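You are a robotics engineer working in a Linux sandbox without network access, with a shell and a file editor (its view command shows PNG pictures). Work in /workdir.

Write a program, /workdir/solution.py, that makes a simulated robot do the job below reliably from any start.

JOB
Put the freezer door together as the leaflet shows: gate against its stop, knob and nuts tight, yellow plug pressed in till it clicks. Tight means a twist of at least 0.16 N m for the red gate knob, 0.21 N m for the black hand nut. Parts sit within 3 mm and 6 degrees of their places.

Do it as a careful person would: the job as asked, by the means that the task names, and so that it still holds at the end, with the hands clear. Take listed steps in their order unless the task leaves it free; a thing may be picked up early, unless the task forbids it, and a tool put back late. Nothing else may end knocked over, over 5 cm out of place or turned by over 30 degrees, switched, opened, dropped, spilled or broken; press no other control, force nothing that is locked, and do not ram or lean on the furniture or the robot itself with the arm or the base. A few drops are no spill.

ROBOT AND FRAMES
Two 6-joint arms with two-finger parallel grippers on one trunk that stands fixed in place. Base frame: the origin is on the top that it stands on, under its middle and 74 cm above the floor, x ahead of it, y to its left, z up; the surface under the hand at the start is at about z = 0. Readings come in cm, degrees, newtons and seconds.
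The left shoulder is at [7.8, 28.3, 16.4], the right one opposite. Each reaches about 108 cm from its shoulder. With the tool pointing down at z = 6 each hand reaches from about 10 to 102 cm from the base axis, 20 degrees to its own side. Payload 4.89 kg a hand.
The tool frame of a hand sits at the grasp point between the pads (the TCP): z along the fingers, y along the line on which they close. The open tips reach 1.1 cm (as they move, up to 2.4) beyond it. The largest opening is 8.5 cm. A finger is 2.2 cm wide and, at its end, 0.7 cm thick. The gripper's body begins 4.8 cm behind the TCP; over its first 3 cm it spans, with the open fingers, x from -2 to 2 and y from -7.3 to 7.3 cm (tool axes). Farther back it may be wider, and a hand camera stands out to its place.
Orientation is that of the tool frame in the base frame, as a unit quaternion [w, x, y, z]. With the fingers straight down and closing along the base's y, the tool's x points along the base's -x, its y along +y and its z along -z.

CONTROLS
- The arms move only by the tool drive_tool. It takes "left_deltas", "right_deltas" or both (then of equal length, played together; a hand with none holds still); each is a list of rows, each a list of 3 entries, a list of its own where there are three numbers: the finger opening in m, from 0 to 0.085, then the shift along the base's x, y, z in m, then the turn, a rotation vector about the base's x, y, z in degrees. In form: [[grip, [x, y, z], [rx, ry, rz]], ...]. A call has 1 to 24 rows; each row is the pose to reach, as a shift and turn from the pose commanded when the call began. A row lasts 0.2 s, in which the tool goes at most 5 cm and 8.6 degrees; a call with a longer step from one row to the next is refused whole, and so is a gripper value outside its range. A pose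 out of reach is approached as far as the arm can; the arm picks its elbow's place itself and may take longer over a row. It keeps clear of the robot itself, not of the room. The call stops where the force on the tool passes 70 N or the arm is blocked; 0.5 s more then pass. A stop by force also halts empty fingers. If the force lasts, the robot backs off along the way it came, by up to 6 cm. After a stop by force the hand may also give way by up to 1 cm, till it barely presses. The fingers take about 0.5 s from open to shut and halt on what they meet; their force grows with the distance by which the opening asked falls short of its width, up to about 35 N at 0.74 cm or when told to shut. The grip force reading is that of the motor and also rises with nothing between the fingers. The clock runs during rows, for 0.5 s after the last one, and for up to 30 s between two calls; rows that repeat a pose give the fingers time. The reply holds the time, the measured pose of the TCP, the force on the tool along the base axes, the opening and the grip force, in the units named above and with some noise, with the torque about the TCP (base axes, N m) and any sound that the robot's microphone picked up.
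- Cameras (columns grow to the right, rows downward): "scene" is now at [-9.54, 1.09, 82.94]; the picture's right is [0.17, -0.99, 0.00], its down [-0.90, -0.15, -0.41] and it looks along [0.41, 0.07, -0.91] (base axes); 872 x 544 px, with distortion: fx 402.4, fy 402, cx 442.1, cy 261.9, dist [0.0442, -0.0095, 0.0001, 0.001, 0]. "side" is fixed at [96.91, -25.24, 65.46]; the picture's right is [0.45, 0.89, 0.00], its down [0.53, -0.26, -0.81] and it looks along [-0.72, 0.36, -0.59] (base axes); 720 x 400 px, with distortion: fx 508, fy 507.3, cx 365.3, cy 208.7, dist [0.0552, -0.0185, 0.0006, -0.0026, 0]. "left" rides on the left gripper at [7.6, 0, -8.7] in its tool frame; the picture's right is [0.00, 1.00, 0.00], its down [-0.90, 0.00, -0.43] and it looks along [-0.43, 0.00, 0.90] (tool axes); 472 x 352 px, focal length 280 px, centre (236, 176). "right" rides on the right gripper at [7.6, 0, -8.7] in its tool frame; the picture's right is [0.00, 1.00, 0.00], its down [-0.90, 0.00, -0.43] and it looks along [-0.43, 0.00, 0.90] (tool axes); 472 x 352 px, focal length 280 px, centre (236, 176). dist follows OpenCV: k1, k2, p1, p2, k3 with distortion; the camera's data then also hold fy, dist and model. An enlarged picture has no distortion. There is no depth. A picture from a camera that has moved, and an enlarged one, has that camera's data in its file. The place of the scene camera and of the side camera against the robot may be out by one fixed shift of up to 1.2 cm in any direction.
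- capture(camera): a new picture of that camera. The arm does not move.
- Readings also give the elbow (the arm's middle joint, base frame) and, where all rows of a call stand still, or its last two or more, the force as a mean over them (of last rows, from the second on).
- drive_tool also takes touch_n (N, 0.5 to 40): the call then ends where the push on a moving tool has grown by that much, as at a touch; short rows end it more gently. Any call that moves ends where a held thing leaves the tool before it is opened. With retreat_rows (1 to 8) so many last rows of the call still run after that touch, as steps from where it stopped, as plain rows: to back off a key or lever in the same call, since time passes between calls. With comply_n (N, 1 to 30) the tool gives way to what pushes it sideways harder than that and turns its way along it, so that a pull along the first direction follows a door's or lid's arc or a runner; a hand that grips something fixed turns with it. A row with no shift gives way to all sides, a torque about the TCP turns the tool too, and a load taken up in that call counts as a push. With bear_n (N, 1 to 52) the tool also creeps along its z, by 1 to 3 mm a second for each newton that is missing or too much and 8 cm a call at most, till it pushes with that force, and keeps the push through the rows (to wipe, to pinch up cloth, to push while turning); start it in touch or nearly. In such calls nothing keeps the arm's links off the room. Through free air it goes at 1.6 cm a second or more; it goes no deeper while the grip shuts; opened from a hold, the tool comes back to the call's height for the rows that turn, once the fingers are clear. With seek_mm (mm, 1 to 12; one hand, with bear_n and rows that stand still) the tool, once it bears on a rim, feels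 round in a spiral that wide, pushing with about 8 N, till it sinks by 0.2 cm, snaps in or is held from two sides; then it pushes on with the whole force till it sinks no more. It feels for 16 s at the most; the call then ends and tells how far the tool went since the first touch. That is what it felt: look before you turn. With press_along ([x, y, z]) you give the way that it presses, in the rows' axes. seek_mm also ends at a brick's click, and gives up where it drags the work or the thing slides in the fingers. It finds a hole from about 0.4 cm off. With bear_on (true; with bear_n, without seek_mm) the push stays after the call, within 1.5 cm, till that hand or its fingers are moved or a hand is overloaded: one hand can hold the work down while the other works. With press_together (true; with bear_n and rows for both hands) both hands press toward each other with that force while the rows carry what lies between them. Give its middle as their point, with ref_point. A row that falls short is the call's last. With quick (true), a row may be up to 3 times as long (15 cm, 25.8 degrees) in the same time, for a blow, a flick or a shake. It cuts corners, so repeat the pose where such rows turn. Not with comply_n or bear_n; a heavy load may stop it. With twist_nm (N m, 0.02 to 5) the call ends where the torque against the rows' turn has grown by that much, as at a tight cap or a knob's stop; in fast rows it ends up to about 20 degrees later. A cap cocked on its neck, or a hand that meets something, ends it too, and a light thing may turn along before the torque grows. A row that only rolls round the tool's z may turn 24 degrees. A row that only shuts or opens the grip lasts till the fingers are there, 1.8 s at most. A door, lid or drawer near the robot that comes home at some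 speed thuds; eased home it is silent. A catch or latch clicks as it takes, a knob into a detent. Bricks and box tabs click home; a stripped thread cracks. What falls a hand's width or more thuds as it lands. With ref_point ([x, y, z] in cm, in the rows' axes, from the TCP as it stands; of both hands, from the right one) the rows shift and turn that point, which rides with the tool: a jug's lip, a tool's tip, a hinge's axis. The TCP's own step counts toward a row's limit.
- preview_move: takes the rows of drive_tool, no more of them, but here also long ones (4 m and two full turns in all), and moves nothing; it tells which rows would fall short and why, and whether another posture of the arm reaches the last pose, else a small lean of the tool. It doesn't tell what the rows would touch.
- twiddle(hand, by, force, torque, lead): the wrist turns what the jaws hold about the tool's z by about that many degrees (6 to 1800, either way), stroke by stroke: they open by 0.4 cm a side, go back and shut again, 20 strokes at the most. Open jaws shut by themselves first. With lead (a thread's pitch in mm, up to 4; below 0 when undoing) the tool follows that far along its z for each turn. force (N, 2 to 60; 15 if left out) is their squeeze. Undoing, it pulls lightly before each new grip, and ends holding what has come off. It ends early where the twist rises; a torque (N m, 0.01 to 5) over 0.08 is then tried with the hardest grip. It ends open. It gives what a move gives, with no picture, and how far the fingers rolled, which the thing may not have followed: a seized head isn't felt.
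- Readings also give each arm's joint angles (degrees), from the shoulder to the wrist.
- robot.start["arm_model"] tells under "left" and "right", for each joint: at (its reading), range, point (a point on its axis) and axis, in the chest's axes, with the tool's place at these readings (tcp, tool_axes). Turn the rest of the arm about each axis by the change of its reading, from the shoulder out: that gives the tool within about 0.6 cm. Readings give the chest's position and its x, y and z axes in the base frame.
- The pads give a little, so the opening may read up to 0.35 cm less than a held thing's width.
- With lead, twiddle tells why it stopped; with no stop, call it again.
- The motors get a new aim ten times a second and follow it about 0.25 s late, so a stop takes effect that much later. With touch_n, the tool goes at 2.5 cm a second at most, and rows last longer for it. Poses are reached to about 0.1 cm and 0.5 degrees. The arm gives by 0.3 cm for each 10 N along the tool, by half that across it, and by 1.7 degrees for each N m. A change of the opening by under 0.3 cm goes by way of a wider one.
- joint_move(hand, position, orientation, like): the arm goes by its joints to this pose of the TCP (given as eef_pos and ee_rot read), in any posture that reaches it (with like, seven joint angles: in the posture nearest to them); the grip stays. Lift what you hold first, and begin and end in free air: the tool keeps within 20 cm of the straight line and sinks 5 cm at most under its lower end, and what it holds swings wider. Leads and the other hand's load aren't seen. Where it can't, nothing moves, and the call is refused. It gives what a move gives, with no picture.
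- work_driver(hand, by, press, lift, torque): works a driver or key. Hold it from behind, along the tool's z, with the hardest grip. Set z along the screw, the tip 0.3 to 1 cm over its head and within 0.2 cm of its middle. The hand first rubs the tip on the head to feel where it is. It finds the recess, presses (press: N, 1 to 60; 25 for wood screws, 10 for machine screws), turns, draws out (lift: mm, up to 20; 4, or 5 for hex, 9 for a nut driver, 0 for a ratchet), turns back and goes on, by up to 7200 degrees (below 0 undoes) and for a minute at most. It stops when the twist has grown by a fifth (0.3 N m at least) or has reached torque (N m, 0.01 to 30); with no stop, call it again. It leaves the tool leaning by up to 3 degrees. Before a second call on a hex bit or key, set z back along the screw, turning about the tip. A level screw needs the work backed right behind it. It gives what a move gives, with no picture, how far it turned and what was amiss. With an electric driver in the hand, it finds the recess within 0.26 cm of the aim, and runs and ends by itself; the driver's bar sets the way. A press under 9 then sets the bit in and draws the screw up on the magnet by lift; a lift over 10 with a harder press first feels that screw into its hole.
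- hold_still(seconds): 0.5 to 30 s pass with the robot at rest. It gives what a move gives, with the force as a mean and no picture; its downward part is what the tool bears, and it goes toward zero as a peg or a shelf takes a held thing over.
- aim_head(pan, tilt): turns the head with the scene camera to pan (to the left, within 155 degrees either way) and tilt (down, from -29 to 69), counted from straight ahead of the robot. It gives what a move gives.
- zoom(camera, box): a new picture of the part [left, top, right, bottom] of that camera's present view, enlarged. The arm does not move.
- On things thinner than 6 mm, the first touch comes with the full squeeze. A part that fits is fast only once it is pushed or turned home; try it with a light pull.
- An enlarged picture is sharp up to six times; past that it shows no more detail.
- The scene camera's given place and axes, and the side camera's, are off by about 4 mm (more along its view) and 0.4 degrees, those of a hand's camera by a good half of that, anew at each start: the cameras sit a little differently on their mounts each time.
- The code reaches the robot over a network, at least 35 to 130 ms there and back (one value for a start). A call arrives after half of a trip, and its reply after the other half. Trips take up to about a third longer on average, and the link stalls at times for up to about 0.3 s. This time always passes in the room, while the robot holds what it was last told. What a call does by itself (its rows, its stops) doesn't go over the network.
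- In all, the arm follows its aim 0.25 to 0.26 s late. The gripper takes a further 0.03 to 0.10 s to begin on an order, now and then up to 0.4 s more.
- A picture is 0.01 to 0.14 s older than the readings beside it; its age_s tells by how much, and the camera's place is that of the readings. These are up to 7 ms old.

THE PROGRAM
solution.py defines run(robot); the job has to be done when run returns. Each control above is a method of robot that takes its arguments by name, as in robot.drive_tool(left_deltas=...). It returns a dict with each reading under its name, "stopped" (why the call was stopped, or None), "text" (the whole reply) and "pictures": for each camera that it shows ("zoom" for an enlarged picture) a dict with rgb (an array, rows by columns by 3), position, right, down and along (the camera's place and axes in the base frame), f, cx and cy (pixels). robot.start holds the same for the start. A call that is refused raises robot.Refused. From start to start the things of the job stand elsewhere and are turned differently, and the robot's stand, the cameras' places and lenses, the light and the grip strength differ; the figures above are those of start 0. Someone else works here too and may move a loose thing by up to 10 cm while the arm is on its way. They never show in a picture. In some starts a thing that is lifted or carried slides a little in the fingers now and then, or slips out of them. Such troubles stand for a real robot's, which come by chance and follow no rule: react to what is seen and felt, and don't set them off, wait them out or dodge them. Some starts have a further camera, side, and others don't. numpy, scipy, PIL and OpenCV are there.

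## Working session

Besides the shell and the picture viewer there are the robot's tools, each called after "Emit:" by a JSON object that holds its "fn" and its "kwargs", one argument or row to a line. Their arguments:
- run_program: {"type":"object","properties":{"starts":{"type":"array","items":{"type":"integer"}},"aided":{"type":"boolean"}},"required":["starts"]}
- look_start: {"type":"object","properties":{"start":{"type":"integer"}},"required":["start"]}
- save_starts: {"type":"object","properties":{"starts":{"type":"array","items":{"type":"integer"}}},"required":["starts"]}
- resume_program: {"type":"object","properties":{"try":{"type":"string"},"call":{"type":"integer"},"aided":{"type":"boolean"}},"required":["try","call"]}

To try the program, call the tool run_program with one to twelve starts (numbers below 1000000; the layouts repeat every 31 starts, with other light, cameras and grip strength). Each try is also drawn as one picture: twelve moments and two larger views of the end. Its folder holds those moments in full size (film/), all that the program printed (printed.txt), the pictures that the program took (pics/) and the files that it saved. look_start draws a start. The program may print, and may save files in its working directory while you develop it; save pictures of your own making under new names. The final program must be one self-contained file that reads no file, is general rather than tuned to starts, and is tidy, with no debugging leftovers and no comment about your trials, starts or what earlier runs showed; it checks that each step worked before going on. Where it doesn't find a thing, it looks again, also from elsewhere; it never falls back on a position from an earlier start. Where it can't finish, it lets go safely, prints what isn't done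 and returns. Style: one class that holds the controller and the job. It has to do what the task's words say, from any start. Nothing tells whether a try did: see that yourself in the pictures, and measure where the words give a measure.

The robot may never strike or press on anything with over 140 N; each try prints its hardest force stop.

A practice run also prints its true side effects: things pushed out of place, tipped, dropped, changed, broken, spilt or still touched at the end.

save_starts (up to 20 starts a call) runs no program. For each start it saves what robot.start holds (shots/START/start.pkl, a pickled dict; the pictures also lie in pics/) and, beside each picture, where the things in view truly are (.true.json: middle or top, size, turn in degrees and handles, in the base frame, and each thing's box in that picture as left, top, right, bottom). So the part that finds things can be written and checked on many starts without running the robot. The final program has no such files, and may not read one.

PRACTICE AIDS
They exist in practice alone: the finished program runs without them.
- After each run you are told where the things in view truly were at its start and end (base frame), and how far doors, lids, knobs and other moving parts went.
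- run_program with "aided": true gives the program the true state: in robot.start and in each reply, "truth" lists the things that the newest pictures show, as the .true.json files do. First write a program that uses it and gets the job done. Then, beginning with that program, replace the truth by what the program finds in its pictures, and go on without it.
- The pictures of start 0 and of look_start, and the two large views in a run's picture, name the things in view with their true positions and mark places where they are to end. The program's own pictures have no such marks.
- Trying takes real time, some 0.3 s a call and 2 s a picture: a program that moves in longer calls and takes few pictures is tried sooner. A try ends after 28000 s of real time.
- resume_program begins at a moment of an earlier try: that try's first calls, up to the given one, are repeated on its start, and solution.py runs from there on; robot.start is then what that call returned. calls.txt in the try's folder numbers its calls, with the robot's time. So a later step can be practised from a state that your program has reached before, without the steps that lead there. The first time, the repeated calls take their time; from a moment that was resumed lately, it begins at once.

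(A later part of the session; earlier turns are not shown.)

```bash
cd /workdir; cat src/10_motion.py src/20_plan.py src/25_grasp.py
```

```text
class DoorAssembler:
    """The controller for both arms, and the job. A step that goes wrong raises RuntimeError and is tried again."""

    def __init__(self, robot):
        self.robot = robot
        self.state = robot.start
        self.opening = {hand: 8.5 for hand in HANDS}
        self.mounts = {hand: HAND_CAMERA for hand in HANDS}
        self.scene_shift = np.eye(4)
        self.ends = np.array([-OWN_ROOM, OWN_ROOM])
        self.leaflet = None
        self.plate = None
        self.loose = []
        self.fitted = []
        self.load = None
        self.mistaken = []
        self.balked = []
        self.heard = ""

    def trace(self, *things):
        pass

    # ------------------------------------------------------------------ readings and moves

    def call(self, control, **arguments):
        try:
            reply = getattr(self.robot, control)(**arguments)
        except self.robot.Refused as refusal:
            raise RuntimeError(f"{control} was refused: {refusal}") from refusal
        if "left_eef_pos" in reply:
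            self.state = reply
            self.heard += reply["text"].partition("heard")[2].partition("\n")[0]
        return reply

    def pose(self, hand):
        w, x, y, z = self.state[hand + "_ee_rot"]
        return frame(self.state[hand + "_eef_pos"], Rotation.from_quat([x, y, z, w]).as_matrix())

    def width(self, hand):
        return self.state[hand + "_gripper_width"]

    def force(self, hand):
        return np.array(self.state[hand + "_force"])

    def rows(self, hand, poses):
        here, rows, last = self.pose(hand), [], np.zeros(3)
        for pose in poses:
            turn = rotvec(pose[:3, :3] @ here[:3, :3].T)
            if norm(turn - last) > 180.0:
                turn = turn - 360.0 * unit(turn)
            rows.append([self.opening[hand] / 100, ((pose - here)[:3, 3] / 100).tolist(), turn.tolist()])
            last = turn
        return rows

    def follow(self, hand, poses, hold=0, **options):
        """Drives through the poses, and tells why the tool stopped early if it did."""
        for first in range(0, len(poses), 20):
            rows = self.rows(hand, poses[first:first + 20])
            if first + 20 >= len(poses):
                rows += rows[-1:] * hold
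            stopped = self.call("drive_tool", **{hand + "_deltas": rows}, **options)["stopped"]
            if stopped:
                return stopped
        return None

    def move(self, hand, pose, stride=4.0, hold=0, **options):
        """Moves the tool in a straight line."""
        here = self.pose(hand)
        way, turn = (pose - here)[:3, 3], rotvec(pose[:3, :3] @ here[:3, :3].T)
        count = int(np.ceil(max(norm(way) / stride, norm(turn) / 7.5, 1.0)))
        share = np.linspace(0, 1, count + 1)[1:, None]
        stopped = self.follow(hand, frame(here[:3, 3] + share * way, spin(share * turn) @ here[:3, :3]), hold, **options)
        if not stopped and distance(self.pose(hand), pose) > 0.3:
            self.balk(hand, pose, f"the {hand} arm falls short")
        return stopped

    def balk(self, hand, pose, reason):
        """Gives up a pose of the tool, so that the next try takes another."""
        self.balked.append(Record(hand=hand, pose=pose))
        raise RuntimeError(reason)

    def shift(self, hand, offset, **options):
        return self.move(hand, frame(offset) @ self.pose(hand), **options)

    def stay(self, hand, rows=3, **options):
        row = [self.opening[hand] / 100, [0.0, 0.0, 0.0], [0.0, 0.0, 0.0]]
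        return self.call("drive_tool", **{hand + "_deltas": [row] * rows}, **options)

    def grip(self, hand, opening):
        self.opening[hand] = float(np.clip(opening, 0.0, 8.5))
        self.stay(hand, 2)

    def in_reach(self, hand, poses):
        """Asks the robot whether it can take the tool through these poses."""
        keep = np.unique(np.linspace(len(poses) - 1, 0, min(len(poses), 20)).round().astype(int))
        try:
            reply = self.call("preview_move", **{hand + "_deltas": self.rows(hand, poses[keep])})
        except RuntimeError:
            return False
        return "fall short" not in reply["text"]

    def present(self, hand):
        return postures_of(hand, self.pose(hand)[None])[0]

    def drive(self, hand, postures):
        """Takes the arm through free air to the first of these postures to which there is a way."""
        for posture in postures:
            for route in islice(self.routes(hand, self.present(hand), posture), 6):
                poses = tool_poses(hand, route)
                if self.in_reach(hand, poses):
                    if self.follow(hand, poses, hold=1):
                        raise RuntimeError(f"the {hand} arm was stopped on its way")
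                    return
        self.balk(hand, tool_poses(hand, postures[:1])[0], f"the {hand} arm has no clear way")

    def park(self, hand):
        """Stands an arm upright, out of the way."""
        rests = self.rests(hand)
        rests = rests[self.clearance(hand, rests, self.present(OTHER[hand])) > 0.0]
        if len(rests) and np.abs(rests[0] - self.present(hand)).max() > 3.0:
            self.drive(hand, rests[:4])

    def travel(self, hand, pose, onward=(), opening=None):
        """Takes the tool to a pose, after the other arm has made way for it and for the poses that are to follow."""
        postures = postures_of(hand, np.array([pose, *onward]))
        rests = self.making_way(hand, postures)
        if not len(rests):
            self.balk(hand, pose, f"the {hand} arm has no room there")
        if np.abs(rests[0] - self.present(OTHER[hand])).max() > 0.1:
            self.drive(OTHER[hand], rests[:4])
        if opening is not None:
            self.opening[hand] = opening
        self.drive(hand, postures[:1])

    # ------------------------------------------------------------------ room for the arms

    def leaflet_gap(self, spheres):
        """The least gap to the leaflet and to its stand behind it."""
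        board = place(inv(self.leaflet @ frame(axes=spin([0.0, -LEAFLET_SLOPE, 0.0]))), spheres[..., :3])
        beyond = np.stack([board[..., 0] - LEAFLET_LENGTH, np.abs(board[..., 1]) - LEAFLET_HALF_WIDTH, board[..., 2]], -1)
        return (norm(np.maximum(beyond, 0.0), axis=-1) - spheres[..., 3]).min(1)

    def spheres(self, hand, postures):
        overhang = (0.0, 0.0)
        if self.load is not None and self.load.hand == hand:
            along = place(self.load.grip, SHAPES[self.load.kind].cloud)[:, 0]
            overhang = (along.min(), along.max())
        return arm_spheres(hand, np.atleast_2d(postures), overhang=overhang)

    def margins(self, hand, postures, other=None, floor=-9.0):
        """For each posture, the room that is left toward each kind of obstacle; below zero there is too little.

        other is the other arm's posture, and floor the height that the hand must keep.
        """
        arm, reachable = self.spheres(hand, postures)
        whole, tool = joined(arm), joined(arm, ("hand", "fingers"))
        trunk, swinging = joined(arm, ("shoulder", "upper arm")), whole[:, 5:]
        gaps = [gap(tool, trunk) - 3.0, gap(arm["wrist"], trunk) - 4.0, gap(arm["load"], trunk) - 0.5,
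                gap(tool[:, 6:], arm["forearm"]) - 3.0, gap(whole, mast_spheres(self.state["head pan, tilt"][0])) - 0.8,
                self.leaflet_gap(whole) - LEAFLET_ROOM, (self.ends[1] - swinging[..., 1] - swinging[..., 3]).min(1) - WALL_ROOM,
                (swinging[..., 1] - swinging[..., 3] - self.ends[0]).min(1) - WALL_ROOM,
                (arm["hand"][..., 2] - arm["hand"][..., 3]).min(1) - 2.0, (tool[..., 2] - tool[..., 3] - 5.0 * (tool[..., 0] > 56.0)).min(1) - floor,
                np.where(reachable, 99.0, -99.0)]
        if other is not None:
            gaps.append(gap(whole, joined(self.spheres(OTHER[hand], other)[0])) - 2.4)
        return np.stack(gaps, 1)

    def clearance(self, hand, postures, other=None):
        return self.margins(hand, postures, other).min(1)

    def routes(self, hand, first, last):
        """Yields clear ways from one posture to another: straight if it can be, else by way of others."""
        other = self.present(OTHER[hand])
        floor = FREE_HEIGHT + (self.load.hold.tip if self.load is not None else 0.0)
        least = np.minimum(self.margins(hand, [first, last], other, floor) - 0.05, 0.0)

        def extend(tree, posture, needed):
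            for path in tree[:1] + sorted(tree[1:], key=lambda path: norm(path[-1] - posture))[:2]:
                steps = between(hand, path[-1], posture)
                if (self.margins(hand, steps, other, floor) >= needed).all():
                    tree.append(np.vstack([path, steps]))
                    return tree[-1]
            return None

        straight = extend([first[None]], last, least.min(0))
        if straight is not None:
            yield straight[1:]
        trees, random = ([first[None]], [last[None]]), np.random.default_rng(len(self.balked))
        for spread in np.linspace(0.2, 2.5, 700):
            share = random.choice([0.0, 1.0, random.random()], 6)
            via = first + share * (last - first) + spread * random.normal(size=6) * [16, 12, 10, 20, 0, 0]
            if self.margins(hand, via, other, floor).min() > 0.2:
                head, tail = (extend(tree, via, needed) for tree, needed in zip(trees, least))
                if head is not None and tail is not None:
                    yield np.vstack([head[1:], tail[-2::-1]])

    def rests(self, hand):
        """Postures in which an idle arm stands upright, as far round as it can swing, the most usual first."""
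        headings = np.arange(-160.0, 161.0, 10.0)
        stances = [(28, 92), (38, 84), (16, 96), (45, 62)]
        options = np.array([[heading, *stance, 0.0, 0.0, 0.0] for heading, stance in product(headings, stances)])
        clear = (self.clearance(hand, options) > 0.3).reshape(len(headings), -1)
        stretch = np.cumsum(~clear.any(1))
        here = np.argmin(np.abs(headings - self.present(hand)[0]) + 999.0 * ~clear.any(1))
        unusual = np.abs(headings + 60.0 * SIDE[hand])[:, None] + 12.0 * np.arange(len(stances))
        keep = (clear & (stretch == stretch[here])[:, None]).ravel()
        return options[keep][np.argsort(unusual.ravel()[keep])]

    def making_way(self, hand, postures):
        """Postures of the other arm that leave room for all of these, the present one first if it will do."""
        swing = self.leaflet_gap(self.spheres(hand, np.linspace(self.present(hand), postures[0], 16))[0]["shoulder"])
        if self.clearance(hand, postures).min() < 0.0 or swing.min() < min(LEAFLET_ROOM, swing[0] - 0.05):
            return []
        options = np.vstack([self.present(OTHER[hand]), self.rests(OTHER[hand])])
        working = joined(self.spheres(hand, postures)[0]).reshape(1, -1, 4)
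        room = gap(joined(self.spheres(OTHER[hand], options)[0]), working) - 2.4
        order = np.argsort(0.04 * np.arange(len(room)) - np.minimum(room, 3.0))
        return options[order][room[order] > 0.0]

    # ------------------------------------------------------------------ choice of grips

    def things(self):
        """All that is known to stand on the bench."""
        on_plate = [Record(kind=part.kind, pose=self.plate @ part.pose) for part in self.fitted]
        return [Record(kind="plate", pose=self.plate)] + on_plate + self.loose

    def obstacles(self, without=None):
        return np.vstack([place(thing.pose, SHAPES[thing.kind].cloud) for thing in self.things() if thing is not without])

    @staticmethod
    def above(tool):
        """The pose over this one from which the hand comes down, and to which it goes up again."""
        return raised(tool, np.maximum(FREE_HEIGHT + 5.5 - tool[..., 2, 3], 4.0))

    def ease(self, hand, tools, openings, points):
        """Rates tool poses by the room round the arm and the fingers; below zero a pose can't be used."""
        postures = postures_of(hand, np.concatenate([tools, self.above(tools)]))
        arm = self.clearance(hand, postures).reshape(2, -1).min(0)
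        for balk in self.balked:
            alike = ((tools * balk.pose)[:, :3, :3].sum(1) > [0.7, 0.7, 0.99]).all(1)
            arm[alike & (norm((tools - balk.pose)[:, :2, 3], axis=1) < 3.0) & (balk.hand == hand)] = -9.0
        fingers = [min(hand_gap(tool, opening, points) for opening in openings) if room > 0.0 else 0.0
                   for tool, room in zip(tools, arm)]
        room = np.minimum(np.minimum(arm, 3.0) - 0.3, 3.0 * np.array(fingers) - 0.3)
        return room * (1.0 - np.abs(postures[:len(tools), 3]) / 600.0)

    def usable(self, hand, tool):
        return len(self.making_way(hand, postures_of(hand, np.array([tool, self.above(tool)])))) > 0

    def seating(self, step, hand, hold, grip, least=0.0):
        """The best pose of the tool for seating a part that lies so in the hand, and its rating."""
        seats = self.plate @ raised(step.seat, step.release - step.seat[2, 3]) @ frame(axes=about_z(PARTS[step.kind].turns))
        tools = seats @ inv(grip)
        eases = self.ease(hand, tools, (hold.width, hold.width + RELEASE), self.obstacles())
        for best in np.argsort(-eases):
            if eases[best] > least and self.usable(hand, tools[best]):
                return tools[best], eases[best]
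        return None, -1.0

    def grasps(self, part, holds, leans=(0.0,)):
        """The ways in which a loose part can be picked up, the easiest first."""
        ways, points = [], self.obstacles(without=part)
        for hand, hold, lean in product(HANDS, holds, leans):
            grip = inv(hold_pose(hold, lean))
            ease = self.ease(hand, (part.pose @ inv(grip))[None], (hold.width, hold.opening), points)[0]
            if ease > 0.0:
                habit = 0.01 * SIDE[hand] * part.pose[1, 3] - 0.02 * abs(lean)
                ways.append(Record(hand=hand, kind=part.kind, hold=hold, grip=grip, rating=ease + habit))
        ways.sort(key=lambda way: -way.rating)
        return (way for way in ways if self.usable(way.hand, part.pose @ inv(way.grip)))

    def direct_grasp(self, step, part):
        """A grip with which the part can be both picked up and seated."""
        ways = self.grasps(part, PARTS[part.kind].holds)
        return next((way for way in ways if self.seating(step, way.hand, way.hold, way.grip)[0] is not None), None)

    def free_places(self, kind, near, without=None):
        """Poses on the bench with room all round for this part, the nearest first."""
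        spots = np.array(list(product(np.arange(18.0, 48.0, 3.0), np.arange(-45.0, 46.0, 3.0), [0.0])))
        room = self.leaflet_gap(np.c_[spots, np.full(len(spots), 3.0)][:, None])
        for thing in self.things():
            if thing is not without:
                room = np.minimum(room, norm(spots - thing.pose[:3, 3] * [1, 1, 0], axis=1) - SHAPES[thing.kind].radius)
        spots = spots[room > SHAPES[kind].radius + 2.0]
        for spot in spots[np.argsort(norm(spots - near, axis=1))]:
            yield frame(spot, about_z(AROUND))

    def stopover(self, step, way, part):
        """A pose on the bench in which a part so held can be set down and then be taken with a grip that seats it."""
        points = self.obstacles(without=part)
        for poses in islice(self.free_places(way.kind, part.pose[:3, 3], without=part), 0, 60, 2):
            eases = self.ease(way.hand, poses @ inv(way.grip), (way.hold.width, way.hold.opening), points)
            for best in np.argsort(-eases)[:3]:
                if eases[best] > 1.5 and self.usable(way.hand, poses[best] @ inv(way.grip)):
                    if self.direct_grasp(step, Record(kind=way.kind, pose=poses[best])) is not None:
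                        return poses[best]
        return None
```

```bash
cd /workdir; cat src/30_look.py src/35_find.py src/40_handle.py src/50_finish.py src/60_job.py
```

```text
    # ------------------------------------------------------------------ taking pictures

    def zoom(self, camera, box):
        return self.call("zoom", camera=camera, box=[float(edge) for edge in box])["pictures"]["zoom"]

    def scene_picture(self):
        """The scene camera's whole view, put together from nine enlarged pictures."""
        plain = self.robot.start["pictures"]["scene"]
        size, centre = np.array(plain["rgb"].shape[1::-1]), np.array([plain["cx"], plain["cy"]])
        picture = new_picture(np.zeros((3 * size[1], 3 * size[0], 3), np.uint8), None, 3 * plain["f"], 3 * centre - 0.5)
        picture.blocked[:] = 255
        for corner in product(range(3), range(3)):
            low = np.array(corner) * size * 0.32
            tile = self.zoom("scene", [*low, *(low + 0.36 * size)])
            scale = picture.f / tile["f"]
            fit = np.c_[scale * np.eye(2), picture.centre - scale * (np.array([tile["cx"], tile["cy"]]) - 0.5)]
            inside = cv2.warpAffine(np.full(tile["rgb"].shape[:2], 255, np.uint8), fit, tuple(3 * size)) == 255
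            picture.rgb[inside] = cv2.warpAffine(tile["rgb"], fit, tuple(3 * size))[inside]
            picture.blocked[inside] = 0
            picture.pose = self.scene_shift @ camera_pose(tile)
        return self.hide_robot(picture, HANDS)

    def first_picture(self):
        """The scene camera's picture from the start, freed of its distortion."""
        shot = self.robot.start["pictures"]["scene"]
        centre = np.array([shot["cx"], shot["cy"]]) - 0.5
        lens, ideal = (np.r_[np.c_[np.diag([shot["f"], f]), centre], [UP]] for f in (shot.get("fy", shot["f"]), shot["f"]))
        pixels = cv2.initUndistortRectifyMap(lens, np.array(shot.get("dist", np.zeros(5))), None, ideal,
                                             shot["rgb"].shape[1::-1], cv2.CV_32FC2)[0]
        picture = new_picture(sample(shot["rgb"], pixels), camera_pose(shot), shot["f"], centre)
        picture.blocked = sample(picture.blocked, pixels, 255)
        return self.hide_robot(picture, HANDS)

    def hide_robot(self, picture, hands):
        for hand in hands:
            cover_spheres(picture, joined(self.spheres(hand, self.present(hand))[0])[0])
        mast = mast_spheres(self.state["head pan, tilt"][0])[0]
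        cover_spheres(picture, mast[mast[:, 2] < 40.0])
        return picture

    def hand_picture(self, hand, middle=None, radius=None):
        """A picture by a hand's camera, enlarged to what lies within a radius of a point."""
        plain, tool = self.robot.start["pictures"][hand], self.pose(hand)
        size = np.array(plain["rgb"].shape[1::-1])
        camera = tool @ self.mounts[hand]
        half, centre = size / 2, size / 2
        if middle is not None:
            seen = place(inv(camera), middle)
            half = half * np.clip(radius * plain["f"] / seen[2] / half[1], 0.3, 1.0)
            centre = np.clip([plain["cx"], plain["cy"]] + plain["f"] * seen[:2] / seen[2], half, size - half)
        shot = self.zoom(hand, [*(centre - half), *(centre + half)])
        picture = new_picture(shot["rgb"], camera, shot["f"], np.array([shot["cx"], shot["cy"]]) - 0.5)
        for box, side in product(hand_boxes(self.width(hand))[:4], (1.0, -1.0)):
            cover(picture, place(tool, np.array(list(product(*box.T))) * [1.0, side, 1.0]))
        return picture

    # ------------------------------------------------------------------ finding things

    def missing(self, kind):
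        known = self.loose + self.fitted + ([] if self.load is None else [self.load])
        return sum(step.kind == kind for step in STEPS) - sum(part.kind == kind for part in known)

    def bench_view(self, picture, sought=None):
        """The picture without the leaflet and without all else that is known, but for one part."""
        picture = without(picture, [Record(kind="leaflet", pose=self.leaflet)], 1.5)
        return without(picture, [thing for thing in self.things() if thing is not sought], 0.3)

    def bench_corners(self):
        return np.array([-7.0, self.ends[0] + 1.0]), np.array([60.0, self.ends[1] - 1.0])

    def collect(self, picture):
        """Notes the missing parts that a picture shows, the clear cases first."""
        for least, kind in product((0.5, 0.2), SEARCH_ORDER):
            if self.missing(kind):
                found = [part for part in candidates(self.bench_view(picture), kind, *self.bench_corners())
                         if part.score > least and all(kind != other.kind or distance(part.pose, other.pose) > 2.0
                                                       for other in self.mistaken)]
                self.loose += found[:self.missing(kind)]

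    def overview(self):
        for hand in HANDS:
            self.park(hand)
        return self.scene_picture()

    def survey(self):
        """Finds the leaflet, the bench's ends, the plate and the parts."""
        first = self.first_picture()
        self.leaflet = find_leaflet([first])
        scene = self.overview()
        self.ends = bench_ends(scene)
        self.leaflet = find_leaflet([first, scene])
        plates = candidates(without(scene, [Record(kind="leaflet", pose=self.leaflet)], 1.5), "plate", *self.bench_corners())
        if not plates:
            raise RuntimeError("the plate is not in sight")
        self.plate = plates[0].pose
        for hand in HANDS:
            self.calibrate(hand)
        self.scene_shift = frame((self.plate - plates[0].pose)[:3, 3])
        scene.pose = self.scene_shift @ scene.pose
        self.collect(scene)

    def look_round(self, hand):
        """Pictures of the plate from four sides."""
        over = postures_of(hand, frame(self.plate[:3, 3] + 17.0 * UP, tool_axes(0.0))[None])[0]
        views = []
        for roll, rise in ((-120.0, 0.0), (-40.0, 8.0), (40.0, 0.0), (120.0, 8.0)):
            posture = over + [0.0, 0.0, rise, roll - over[3], 0.0, 0.0]
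            if len(self.making_way(hand, posture[None])):
                self.travel(hand, tool_poses(hand, posture[None])[0])
                views.append(self.hand_picture(hand))
        if len(views) < 3:
            raise RuntimeError(f"the {hand} hand can't look at the plate")
        return views

    def calibrate(self, hand):
        """Measures the plate, and with it how the hand's camera sits."""
        views = self.look_round(hand)
        turns = turned_about(self.plate, "plate", np.arange(-6.0, 7.0, 2.0))
        guess = match(views[1], mat_tone(views[1]), "plate", turns, 3.0, 50)
        measured = fit(views, "plate", guess.pose, LEVEL, (0.9, 0.5, 0.25, 0.12, 0.07), MOUNT_DOUBT)
        if measured.agree < 0.65:
            raise RuntimeError("the plate doesn't look as it should")
        self.plate, self.mounts[hand] = measured.pose, self.mounts[hand] @ measured.mount

    def look_at(self, hand, part):
        """Measures a loose part from above, or finds it nearby if it has been moved. Gives its pose, or None."""
        body = SHAPES[part.kind]
        middle = place(part.pose, body.middle)
        for radius, reach in ((body.radius + 4.0, 9.0), (30.0, 18.0)):
            picture = self.bench_view(self.hand_picture(hand, middle, radius), part)
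            for guess in candidates(picture, part.kind, middle[:2] - reach, middle[:2] + reach)[:1]:
                measured = fit([picture], part.kind, guess.pose, LEVEL, (0.15, 0.07))
                self.trace("look", guess, measured)
                if guess.score > 0.38 and measured.agree > 0.55:
                    return like(measured.pose, part.kind, part.pose)
        return None

    def measure_plate(self, picture):
        """Brings the plate's pose up to date from a hand's picture."""
        picture = without(picture, self.things()[1:len(self.fitted) + 1], 0.2)
        measured = fit([picture], "plate", self.plate, LEVEL)
        self.trace("plate", measured)
        if measured.agree < 0.55:
            turns = turned_about(self.plate, "plate", np.arange(-30.0, 31.0, 3.0))
            measured = fit([picture], "plate", match(picture, mat_tone(picture), "plate", turns, 11.0, 40).pose, LEVEL)
            self.trace("plate", measured)
        if measured.agree < 0.55:
            raise RuntimeError("the plate is not where it was")
        self.plate = measured.pose

    def measure_load(self, picture):
        """Brings up to date how the part lies in the fingers, between which it can slide and swing."""
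        picture = Record(**{**vars(picture), "pose": self.mounts[self.load.hand]})
        starts = frame(np.outer([0.0, 0.3, -0.3, 0.6, -0.6, 0.9], UP)) @ self.load.grip
        fits = [fit([picture], self.load.kind, start, (0.02, 0, 0.3, 0, 0, 0), (0.2, 0.1, 0.06)) for start in starts]
        slid = max(fits, key=lambda option: option.agree - 0.1 * distance(option.pose, self.load.grip))
        self.trace("load", fit([picture], self.load.kind, slid.pose, IN_FINGERS, (0.3, 0.15, 0.07)), slid)
        if distance(slid.pose, self.load.grip) > 0.15:
            self.load.grip = slid.pose

    # ------------------------------------------------------------------ picking and placing

    def held(self):
        """The part in the hand."""
        return Record(kind=self.load.kind, pose=self.pose(self.load.hand) @ self.load.grip)

    def plan(self, step, part):
        """A grip for a part, and where to set it down on the way if no grip reaches both it and its seat."""
        way = self.direct_grasp(step, part)
        if way is not None:
            return way, None
        for way in islice(self.grasps(part, PARTS[part.kind].holds + PARTS[part.kind].shifts, LEANS), 6):
            stopover = self.stopover(step, way, part)
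            if stopover is not None:
                return way, stopover
        raise RuntimeError(f"there is no way to take hold of the {part.kind}")

    def fetch(self, step):
        """Takes the step's part in a grip that can seat it."""
        for _ in range(8):
            if not any(part.kind == step.kind for part in self.loose):
                self.collect(self.overview())
            part = next((part for part in self.loose if part.kind == step.kind), None)
            if part is None:
                raise RuntimeError(f"the {step.kind} is not in sight")
            way, stopover = self.plan(step, part)
            tool = part.pose @ inv(way.grip)
            self.travel(way.hand, self.above(tool), [tool], way.hold.opening)
            pose = self.look_at(way.hand, part)
            if pose is None:
                self.forget(part)
                self.mistaken.append(part)
                continue
            part.pose = pose
            if self.within_reach(way, part):
                self.pick(way, part)
                if stopover is None:
                    return
                self.set_down(stopover)
        raise RuntimeError(f"the {step.kind} could not be picked up")

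    def forget(self, part):
        self.loose = [other for other in self.loose if other is not part]

    def within_reach(self, way, part):
        """Whether the hand can go down on a part from where it is."""
        tool, here = part.pose @ inv(way.grip), self.pose(way.hand)
        postures = postures_of(way.hand, np.array([tool, self.above(tool)]))
        return (distance(self.above(tool), here) < 2.5 and angle_between(tool, here) < 12.0
                and self.clearance(way.hand, postures, self.present(OTHER[way.hand])).min() > -0.3
                and hand_gap(tool, way.hold.opening, self.obstacles(without=part)) > 0.0)

    def pick(self, way, part):
        hand, tool = way.hand, part.pose @ inv(way.grip)
        top = place(part.pose, SHAPES[part.kind].cloud)[:, 2].max()
        self.move(hand, self.above(tool))
        if not self.in_reach(hand, tool[None]):
            self.balk(hand, tool, f"the {hand} hand can't get down to the {part.kind}")
        self.move(hand, raised(tool, top - way.hold.tip + 1.0), hold=1)
        if self.move(hand, tool, stride=0.4, hold=1, touch_n=5.0):
            raise RuntimeError(f"the fingers met something over the {part.kind}")
        self.grip(hand, 0.0)
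        if abs(self.width(hand) - way.hold.width) > min(0.3, 0.5 * way.hold.width):
            raise RuntimeError(f"the fingers did not close on the {part.kind}")
        offset = (inv(self.pose(hand)) @ tool)[:3, 3] * [1.0, 0.0, 1.0]
        self.load = Record(hand=hand, kind=part.kind, hold=way.hold, grip=frame(offset) @ way.grip)
        gripped = fit([self.hand_picture(hand)], part.kind, self.held().pose, (0.15, 0.15, 0, 0, 0, 0), (0.3, 0.15, 0.07))
        self.trace("gripped", gripped)
        self.load.grip = inv(self.pose(hand)) @ gripped.pose
        self.forget(part)
        if self.move(hand, self.above(tool), stride=2.5):
            raise RuntimeError(f"the {part.kind} did not come up")
        self.trace("lifted")

    def let_go(self, hand):
        """Opens the fingers just enough, and goes straight up."""
        self.load = None
        self.grip(hand, self.width(hand) + RELEASE)
        self.shift(hand, 2.0 * UP, stride=0.7)
        self.move(hand, self.above(raised(self.pose(hand), -2.0)), hold=1)

    def set_down(self, pose):
        hand, kind = self.load.hand, self.load.kind
        self.travel(hand, self.above(pose @ inv(self.load.grip)), [pose @ inv(self.load.grip)])
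        self.measure_load(self.hand_picture(hand))
        tool = pose @ inv(self.load.grip)
        self.move(hand, raised(tool, 1.5))
        self.move(hand, raised(tool, -0.4), stride=0.2, touch_n=3.0)
        self.let_go(hand)
        self.loose.insert(0, Record(kind=kind, pose=pose))

    def line_up(self, step):
        """Brings the part over its seat. Gives the tool's pose for seating it, from a fresh look at both."""
        hand = self.load.hand
        for _ in range(3):
            tool = self.seating(step, hand, self.load.hold, self.load.grip, -0.9)[0]
            if tool is None:
                raise RuntimeError(f"the {step.kind} can't be seated in this grip")
            seat = inv(self.plate) @ tool @ self.load.grip
            self.travel(hand, self.above(tool), [tool])
            picture = self.hand_picture(hand)
            self.measure_load(picture)
            self.measure_plate(without(picture, [self.held()], 0.3))
            aim = self.plate @ seat @ inv(self.load.grip)
            if distance(aim, tool) < 1.0 and angle_between(aim, tool) < 4.0:
                return aim
        raise RuntimeError(f"the {step.kind} could not be lined up")

    def seat(self, step):
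        """Lowers the part till it touches, and feels for the hole if it stands on a rim."""
        hand = self.load.hand
        tool = frame(self.plate[:3, 1] * step.short) @ self.line_up(step)
        self.move(hand, self.above(tool))
        if self.move(hand, raised(tool, step.entry - step.release + 0.5), stride=0.5, hold=1, touch_n=6.0):
            raise RuntimeError(f"the {step.kind} met something over its seat")
        self.move(hand, raised(tool, -0.3), stride=0.2, touch_n=4.0)
        self.trace("touched", step)
        if self.held().pose[2, 3] > step.release + 0.17:
            reply = self.stay(hand, 3, bear_n=7.0, seek_mm=4.0)
            self.trace("sought", step, reply)
        if self.held().pose[2, 3] > step.release + 0.17:
            raise RuntimeError(f"the {step.kind} does not go in")

    # ------------------------------------------------------------------ pushing, screwing and pressing home

    def push_gate(self, hand):
        """Slides the gate, held by its block or by its knob, against the stop."""
        if not self.shift(hand, -1.0 * self.plate[:3, 1], stride=0.1, touch_n=5.0):
            raise RuntimeError("the gate did not meet its stop")
        self.trace("pushed")

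    def twist(self, hand):
        return self.state[hand + "_moment"][2]

    def roll(self, hand, angle, sink=0.0, **options):
        """Sets the fingers, then sinks a little and rolls the tool, clockwise from above, which tightens."""
        here, steps = self.pose(hand), np.linspace(0.0, angle, int(abs(angle) / 23.0) + 2)
        return self.follow(hand, np.array([here, *(raised(here, -sink) @ frame(axes=about_z(steps)))]), **options)

    def roll_range(self, hand, tool):
        """The rolls between which the hand can turn about this pose, after the other arm has made way."""
        posture, rolls = postures_of(hand, tool[None])[0], np.arange(-150.0, 151.0, 10.0)
        postures = posture + np.outer(rolls - posture[3], [0, 0, 0, 1, 0, 0])
        rests = self.making_way(hand, postures[self.clearance(hand, postures) > 0.0])
        if len(rests) and np.abs(rests[0] - self.present(OTHER[hand])).max() > 0.1:
            self.drive(OTHER[hand], rests[:4])
        clear = self.clearance(hand, postures, self.present(OTHER[hand])) > 0.0
        stretch = np.cumsum(~clear)
        rolls = rolls[clear & (stretch == stretch[np.argmin(np.abs(rolls - posture[3]) + 999.0 * ~clear)])]
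        if len(rolls) < 5:
            raise RuntimeError("there is no room to turn the hand")
        return rolls.min(), rolls.max()

    def screw(self, step, hand):
        """Runs a knob or nut down its thread, stroke by stroke with a light grip, and tightens it."""
        hold = PARTS[step.kind].holds[0]
        self.load = None
        self.grip(hand, hold.width + 0.9)
        position = (self.plate @ step.seat @ hold_pose(hold))[:3, 3] + 0.1 * UP
        low, high = self.roll_range(hand, frame(position, tool_axes(yaw_of(self.pose(hand)))))
        turned = 0.0
        while turned < 10 * 360.0:
            self.opening[hand] = hold.width + 0.9
            self.roll(hand, self.present(hand)[3] - high)
            self.move(hand, frame(position, tool_axes(yaw_of(self.pose(hand)))), hold=1)
            self.opening[hand] = hold.width - 0.45
            stopped = self.roll(hand, high - low, 0.1, twist_nm=0.12)
            turned += high - self.present(hand)[3]
            self.trace("stroke", turned)
            if stopped and self.tighten(step, hand, hold, low):
                return
        raise RuntimeError(f"the {step.kind} does not take the thread")

    def tighten(self, step, hand, hold, low):
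        """Turns on by small steps with the hardest grip. Tells whether the twist has reached what is asked."""
        self.opening[hand] = hold.width + 0.9
        self.roll(hand, min(self.present(hand)[3] - low - 80.0, 0.0))
        idle = np.mean([self.stay(hand, 3)[hand + "_moment"][2] for _ in range(2)])
        self.grip(hand, 0.0)
        twists = [0.0]
        while len(twists) < 40 and min(twists[-2:]) < step.twist + 0.09:
            self.roll(hand, 2.0 if twists[-1] < step.twist + 0.09 else 0.5, hold=2)
            twists.append(self.twist(hand) - idle)
        self.trace("twists", twists)
        return np.minimum(twists[1:], twists[:-1]).max() > step.twist + 0.04

    def press_plug(self, step, hand):
        for force in (15.0, 30.0):
            if "snap" not in self.heard:
                self.stay(hand, 6, bear_n=force)
        if "snap" not in self.heard:
            raise RuntimeError("the plug did not click")

    # ------------------------------------------------------------------ the job

    def inspect(self, step, hand):
        """Checks by a picture that a part sits in its place."""
        picture = self.hand_picture(hand)
        self.measure_plate(without(picture, [Record(kind=step.kind, pose=self.plate @ step.seat)], 0.2))
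        self.trace("inspect", step, picture)

    def assemble(self, step):
        self.heard = ""
        if self.load is None:
            self.fetch(step)
        hand = self.load.hand
        self.seat(step)
        if step.kind == "knob":
            self.push_gate(hand)
        if step.twist:
            self.screw(step, hand)
        if step.kind in ("gate", "knob"):
            self.push_gate(hand)
        if step.kind == "plug":
            self.press_plug(step, hand)
        self.let_go(hand)
        self.inspect(step, hand)
        self.fitted.append(Record(kind=step.kind, pose=step.seat))

    def recover(self):
        """Brings the hands up, and holds on only if the part is still between the fingers."""
        for hand in HANDS:
            self.stay(hand, 3)
            carrying = self.load is not None and self.load.hand == hand
            if carrying and abs(self.width(hand) - self.load.hold.width) > min(0.3, 0.5 * self.load.hold.width):
                self.trace("dropped", hand)
                self.load, carrying = None, False
            if not carrying and self.opening[hand] < self.width(hand):
                self.grip(hand, self.width(hand) + RELEASE)
            if self.pose(hand)[2, 3] < FREE_HEIGHT + 5.0:
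                self.move(hand, self.above(self.pose(hand)), stride=1.5)

    def work(self):
        self.survey()
        for step in STEPS:
            for attempt in range(5):
                try:
                    self.assemble(step)
                    break
                except RuntimeError as trouble:
                    self.trace("TROUBLE", trouble)
                    if attempt == 4:
                        raise
                    self.recover()
        for hand in HANDS:
            self.park(hand)
```

```bash
cd /workdir; cat dev.py exp.py lib.py; cat ghost.py; cat py sub.py show.sh
```

```text
import time, pickle, re, builtins
LOG = open('log.txt', 'w')
def print(*a, **k): builtins.print(*a, **k, file=LOG, flush=True)
np.set_printoptions(precision=2, suppress=True, linewidth=170)
def true_pose(t):
    k=t['name'].split()[-1]; c=np.array([*t['centre'][:2],0.])
    if k=='plate': return k,frame(c+about_z(t['yaw'])@[1.2,0,0],about_z(t['yaw']))
    if k=='leaflet': a=t['yaw']+90; return k,frame(c-9.65*about_z(a)[:,0],about_z(a))
    return k,frame(c+UP*t['foot_top_z'][0],about_z(t['yaw']))
class Dev(DoorAssembler):
    show = False
    count = 0
    tag = ''
    def __init__(self, robot):
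        super().__init__(robot); self.truth = {}; self.t0 = time.time(); self.note(robot.start); self.ncalls = 0
    def note(self, r):
        T = r.get('truth', [])
        for name in {t['name'] for t in T}:
            new = [t for t in T if t['name'] == name]
            old = [t for t in self.truth.get(name, []) if all(norm(np.subtract(t['centre'], n['centre'])) > 1.5 for n in new)]
            self.truth[name] = (new + old)[:2 if name.endswith(('nut', 'spring')) else 1]
    def truths(self): return [t for v in self.truth.values() for t in v]
    def call(self, control, **k):
        self.ncalls += 1
        r = super().call(control, **k); self.note(r)
        if control == 'preview_move' and 'fall short' in r['text']: print('   PREVIEW', r['text'][:260].replace('\n', ' '))
        if 'left_eef_pos' in r:
            h = k.get('hand') or ('left' if 'left_deltas' in k else 'right')
            self.last = h
            extra = [l for l in r['text'].split('\n') if l and not l.startswith(('left_', 'right_', 'chest', 'head pan', 'time_s')) and 'joints allow' not in l and 'so far' not in l]
            extra = re.sub(r'; the commanded pose[^|]*| \((left|right) hand\)', '', ' | '.join(extra))[:300]
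            if self.show or 'short' in extra or (extra and not any(o in k for o in ('touch_n', 'seek_mm', 'twist_nm'))):
                print('  ', self.ncalls, control[:5], h[0], {a: b for a, b in k.items() if 'deltas' not in a and a != 'hand'} or '', 't%.0f' % r['time_s'], r[h+'_eef_pos'], 'yaw%.1f' % yaw_of(self.pose(h)), 'F', r[h+'_force'], 'M', r[h+'_moment'], 'w', r[h+'_gripper_width'], r[h+'_gripper_force'], extra)
        return r
    def keep(self, picture, cam, **more):
        self.count += 1; name = 'p%03d_%s_%s' % (self.count, cam, self.tag)
        cv2.imwrite(name + '.jpg', picture.rgb[:, :, ::-1], [cv2.IMWRITE_JPEG_QUALITY, 96, cv2.IMWRITE_JPEG_SAMPLING_FACTOR, cv2.IMWRITE_JPEG_SAMPLING_FACTOR_444])
        d = {k: v for k, v in vars(picture).items() if k not in ('rgb', 'layers', 'blocked')}
        pickle.dump(dict(d, blocked=cv2.imencode('.png', picture.blocked)[1], cam=cam, tag=self.tag, truth=self.truths(), call=self.ncalls, tools={h: self.pose(h) for h in HANDS}, widths={h: self.width(h) for h in HANDS}, mounts=dict(self.mounts), plate=self.plate, fitted=self.fitted, load=self.load, **more), open(name + '.pkl', 'wb'))
        picture.name = name
        return picture
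    def scene_picture(self): return self.keep(super().scene_picture(), 'scene')
    def hand_picture(self, hand, *a, **k): return self.keep(super().hand_picture(hand, *a, **k), hand)
    def believe(self):
        self.loose = []
        for t in self.truths():
            k, P = true_pose(t)
            if k == 'plate': self.plate = P
            elif k == 'leaflet': self.leaflet = P
            elif k != 'carton': self.loose.append(Record(kind=k, pose=P))
    def near_truth(self, kind, pose):
        m = place(pose, SHAPES[kind].middle); T = [t for t in self.truths() if t['name'].endswith(kind)]
        if not T: return 'no truth'
        t = min(T, key=lambda t: norm(t['centre'] - m))
        return 'err%s yaw%.0f tilt%s' % (m - t['centre'], wrap(yaw_of(pose) - t['yaw'], PARTS[kind].period) if PARTS[kind].period else 0, t['tilt'])
    def trace(self, what, *a):
        pre = '%4d %-7s' % (self.ncalls, what)
        if what == 'look': print(pre, 's%.2f a%.2f v%.2f' % (a[0].score, a[1].agree, a[1].seen), a[1].pose[:2, 3], self.near_truth(a[1].kind, a[1].pose))
        elif what == 'plate': print(pre, 'a%.2f v%.2f' % (a[0].agree, a[0].seen), 'moved', (a[0].pose - self.plate)[:2, 3], '%.2f' % wrap(yaw_of(a[0].pose) - yaw_of(self.plate)))
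        elif what == 'load':
            m = SHAPES[self.load.kind].middle
            if len(a) > 1: pre += ' [z %.2f a%.2f]' % ((a[1].pose - self.load.grip)[2, 3], a[1].agree)
            print(pre, 'a%.2f v%.2f' % (a[0].agree, a[0].seen), 'd', place(a[0].pose, m) - place(self.load.grip, m), rotvec(a[0].pose[:3, :3] @ self.load.grip[:3, :3].T), 'w', self.width(self.load.hand), self.near_truth(self.load.kind, self.held().pose))
        elif what == 'gripped': h = self.load.hand; print(pre, 'a%.2f' % a[0].agree, (inv(self.pose(h)) @ a[0].pose - self.load.grip)[:3, 3], 'g%.0f' % self.state[h + '_gripper_force'], self.near_truth(self.load.kind, self.held().pose))
        elif what == 'dropped':
            self.tag = self.load.kind + '_dropped'; self.call('hold_still', seconds=2.0); self.hand_picture(a[0]); self.tag = self.load.kind; self.note(self.robot.capture(camera='scene'))
            print(pre, self.load.kind, 'at', self.held().pose[:3, 3], 'plate', self.plate[:2, 3], [(t['centre'], t['tilt'], t['size']) for t in self.truths() if t['name'].endswith(self.load.kind)])
        elif what == 'lifted':
            self.tag = self.load.kind + '_' + what; p = self.hand_picture(self.load.hand); self.tag = self.load.kind
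            self.trace('load', fit([Record(**{**vars(p), 'pose': self.mounts[self.load.hand]})], self.load.kind, self.load.grip, IN_FINGERS, (0.3, 0.15, 0.07)))
        elif what in ('touched', 'sought'): print(pre, (inv(self.plate @ a[0].seat) @ self.held().pose)[:3, 3], 'z%.2f' % self.held().pose[2, 3], self.force(self.load.hand), *[str(r['stopped'])[28:110] for r in a[1:]])
        elif what == 'pushed': print(pre, (inv(self.plate) @ self.held().pose)[:3, 3] if self.load else '')
        elif what == 'stroke':
            h = self.last; print('(%.0f F%.0f g%.0f M%.2f)' % (a[0], norm(self.force(h)), self.state[h + '_gripper_force'], self.twist(h)), end=' ')
        elif what == 'twists': print(pre, np.array(a[0]))
        elif what == 'inspect':
            st, p = a; seat = self.plate @ st.seat; r = fit([p], st.kind, seat, (.3, .3, .3, 3, 3, 3), (0.3, 0.15, 0.07))
            print(pre, st.name, 'a%.2f v%.2f' % (r.agree, r.seen), (inv(seat) @ r.pose)[:3, 3], 'tilt%.1f' % tilt_of(r.pose), self.near_truth(st.kind, seat), self.heard, 't%.0f real%.0f' % (self.state['time_s'], time.time() - self.t0))
        else: print(pre, *a)
    def balk(self, hand, pose, reason):
        print('   BALK', reason, pose[:3, 3], 'at', self.pose(hand)[:3, 3], self.force(hand), re.sub(r'(left_|right_|chest|head pan|time_s).*\n?', '', self.state['text'])[:200]); super().balk(hand, pose, reason)
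    def survey(self):
        super().survey(); print('survey ends', self.ends, 'shift', self.scene_shift[:2, 3], [(q.kind, round(q.score, 2)) for q in self.loose if q.score < .45], [k for k in SEARCH_ORDER if self.missing(k)],
            [(q.kind, q.pose[:2, 3]) for q in self.loose if min([distance(q.pose, true_pose(t)[1]) for t in self.truths() if t['name'].endswith(q.kind)], default=0) > 1.5])
    def assemble(self, step):
        self.tag = step.kind; return super().assemble(step)
    def pick(self, way, part):
        print('%4d PICK' % self.ncalls, part.kind, way.hand, 'lean%.0f' % tilt_of(part.pose @ inv(way.grip) @ frame(axes=TOOL_DOWN)), 'w%.1f' % way.hold.width); return super().pick(way, part)
def run(robot):
    d = Dev(robot)
    try: d.work(); builtins.print('done')
    except RuntimeError as e:
        builtins.print('FAILED', e, d.ncalls); d.tag = 'fail'
        for h in HANDS: d.hand_picture(h)
import glob,pickle,time,sys,json
exec(''.join(open(f).read() for f in sorted(glob.glob('/workdir/src/[0-8]*.py'))))
np.set_printoptions(precision=2, suppress=True, linewidth=170)
def true_pose(t):
    k=t['name'].split()[-1]; c=np.array([*t['centre'][:2],0.])
    if k=='plate': return k,frame(c+about_z(t['yaw'])@[1.2,0,0],about_z(t['yaw']))
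    if k=='leaflet': a=t['yaw']+90; return k,frame(c-9.65*about_z(a)[:,0],about_z(a))
    return k,frame(c,about_z(t['yaw']))
def offline(s):
    from truth import truth
    st=pickle.load(open(f'/workdir/shots/{s}/start.pkl','rb')); j=DoorAssembler(Record(start=st))
    j.leaflet=None
    for t in truth(s):
        k,P=true_pose(t)
        if k=='plate': j.plate=P
        elif k=='leaflet': j.leaflet=P
        elif k!='carton': j.loose.append(Record(kind=k,pose=P))
    if j.leaflet is None: j.leaflet=find_leaflet([j.first_picture()])
    return j
def load(f):
    f=f.replace('.jpg','.pkl'); d=pickle.load(open(f,'rb')); d['blocked']=(cv2.imdecode(d['blocked'],0)>0).astype(np.uint8)*255
    p=Record(**d,rgb=cv2.imread(f.replace('.pkl','.jpg'))[:,:,::-1].copy(),file=f); p.mat=mat_tone(p); return p
def ortho(p,x=(-45,95),y=(-100,100),res=.25,z=0,grid=10):
    X,Y=np.meshgrid(np.arange(x[1],x[0],-res),np.arange(y[1],y[0],-res),indexing='ij'); q=project(p,np.stack([X,Y,z+0*X],2)).astype(np.float32)
    rgb=p.rgb.copy(); rgb[p.blocked>0]//=2
    o=cv2.remap(rgb,q[...,0],q[...,1],cv2.INTER_LINEAR)[:,:,::-1].copy()
    if grid: o[(np.abs(wrap(X,grid))<res*1.1)&(np.abs(wrap(Y,grid))<res*1.1)]=(0,255,255)
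    return o
def draw(p,things,im=None,col=(0,255,255),sc=1):
    if im is None:
        im=p.rgb[:,:,::-1].copy(); im[p.blocked>0]//=2; im=cv2.resize(im,None,fx=sc,fy=sc,interpolation=cv2.INTER_CUBIC)
    for t in things:
        for u in (edge_pixels(p,SHAPES[t.kind],t.pose)[1]+.5)*sc-.5:
            if np.abs(u).max()<5000: cv2.circle(im,(int(u[0]*16),int(u[1]*16)),12,col,-1,cv2.LINE_AA,4)
    return im
def perr(kind,A,B):
    per=PARTS[kind].period; return (A-B)[:2,3],(wrap(yaw_of(A)-yaw_of(B),per) if per else 0.)
from lib import *
W=pickle.load(open('/workdir/walls.pkl','rb'))
class Ghost(DoorAssembler):
    """perfect motion, no physics: tests the planning"""
    def __init__(s,n,seed=None):
        o=offline(n); super().__init__(o.robot); s.leaflet,s.plate,s.loose=o.leaflet,o.plate,o.loose; s.n=n
        s.P={h:DoorAssembler.pose(s,h) for h in HANDS}; s.nrows=0; s.out=[]; s.wall=99
        for k in dict.fromkeys(st.kind for st in STEPS):
            for _ in range(s.missing(k)): s.loose.append(Record(kind=k,pose=next(s.free_places(k,np.array([30,-30.,0])))[0]))
        if seed is not None:
            r=np.random.default_rng(seed)
            for p in s.loose:
                for _ in range(30):
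                    q=frame([*r.uniform(-7,7,2),0])@turned_about(p.pose,p.kind,r.uniform(-180,180)); c=q[:2,3]; R=SHAPES[p.kind].radius
                    if all(norm(c-t.pose[:2,3])>R+SHAPES[t.kind].radius+1 for t in s.things() if t is not p) and min(norm(c-[6,42]),norm(c-[6,-42]))>10+R and norm(c)>8+R and c[0]>0 and s.leaflet_gap(np.array([[[*c,2,R]]]))[0]>3 and abs(c[1])<46: p.pose=q; break
    def pose(s,h): return s.P[h]
    def width(s,h): return s.opening[h]
    def in_reach(s,*a): return True
    def stay(s,*a,**k): pass
    def follow(s,h,poses,hold=0,**k):
        s.P[h]=poses[-1]; s.nrows+=len(poses); w=joined(arm_spheres(h,postures_of(h,poses))[0])[:,5:]
        s.wall=min(s.wall,(W[s.n][1]-w[...,1]-w[...,3]).min(),(w[...,1]-w[...,3]-W[s.n][0]).min())
    def look_at(s,h,p): return p.pose
    def hand_picture(s,*a): return None
    def measure_load(s,p): pass
    def pick(s,way,part):
        s.P[way.hand]=s.above(part.pose@inv(way.grip)); s.load=Record(hand=way.hand,kind=part.kind,hold=way.hold,grip=way.grip); s.forget(part)
        l=tilt_of(part.pose@inv(way.grip)@frame(axes=TOOL_DOWN)); s.out.append(way.hand[0]+(f'{l:.0f}' if l>1 else ''))
    def go(s):
        e0=''
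        for h in HANDS: s.park(h)
        s.ends=W[s.n].copy(); s.out.append(f'{e0}{s.ends}')
        for h in HANDS:
            over=postures_of(h,frame(s.plate[:3,3]+17*UP,tool_axes(0.))[None])[0]; n=0
            for roll,rise in ((-120.,0.),(-40.,8.),(40.,0.),(120.,8.)):
                q=over+[0,0,rise,roll-over[3],0,0]
                if len(s.making_way(h,q[None])): s.travel(h,tool_poses(h,q[None])[0]); n+=1
            if n<4: s.out.append(f'{h} views {n}')
        for st in STEPS:
            try:
                s.fetch(st); h=s.load.hand; t=s.seating(st,h,s.load.hold,s.load.grip,-.9)[0]; s.travel(h,s.above(t),[t])
                if st.twist:
                    s.P[h]=t; s.load=None; lo,hi=s.roll_range(h,t); s.P[h]=s.above(t)
                    if hi-lo<250: s.out.append(f'roll{hi-lo:.0f}')
            except RuntimeError as e:
                P=[p for p in s.loose if p.kind==st.kind]; s.out.append(f'<{st.name} {P[0].pose[:2,3].round() if P else ""}: {e}>')
                if s.load is None and P: s.forget(P[0])
            s.load=None; s.fitted.append(Record(kind=st.kind,pose=st.seat))
        for h in HANDS: s.park(h)
if __name__=='__main__':
    seed=None if sys.argv[1]=='-' else int(sys.argv[1])
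    for n in map(int,sys.argv[2:]):
        g=Ghost(n,None if seed is None else seed*100+n); t0=time.time()
        try: g.go()
        except RuntimeError as e: g.out.append(f'FAIL {e}')
        print(n,*g.out,'rows',g.nrows,'wall%.1f'%g.wall,'%.0fs'%(time.time()-t0),flush=True)
#!/bin/bash
cd /workdir; export OMP_NUM_THREADS=1 PYTHONPATH=/workdir:$PYTHONPATH; exec python3 "$@"
def sub(f,*pairs):
    s=open('/workdir/'+f).read()
    for a,b in zip(pairs[::2],pairs[1::2]):
        assert a in s,(f,a); s=s.replace(a,b)
    open('/workdir/'+f,'w').write(s)
#!/bin/bash
cd /workdir; r=$(ls -d runs/*|tail -1); cut -c1-${1:-330} $r/printed.txt | head -${2:-40}; ls $r/s*.png >/dev/null 2>&1 && python3 mont.py /tmp/m.png 4 472 $r/s[0-9]*.png; tail -2 $r/calls.txt
```

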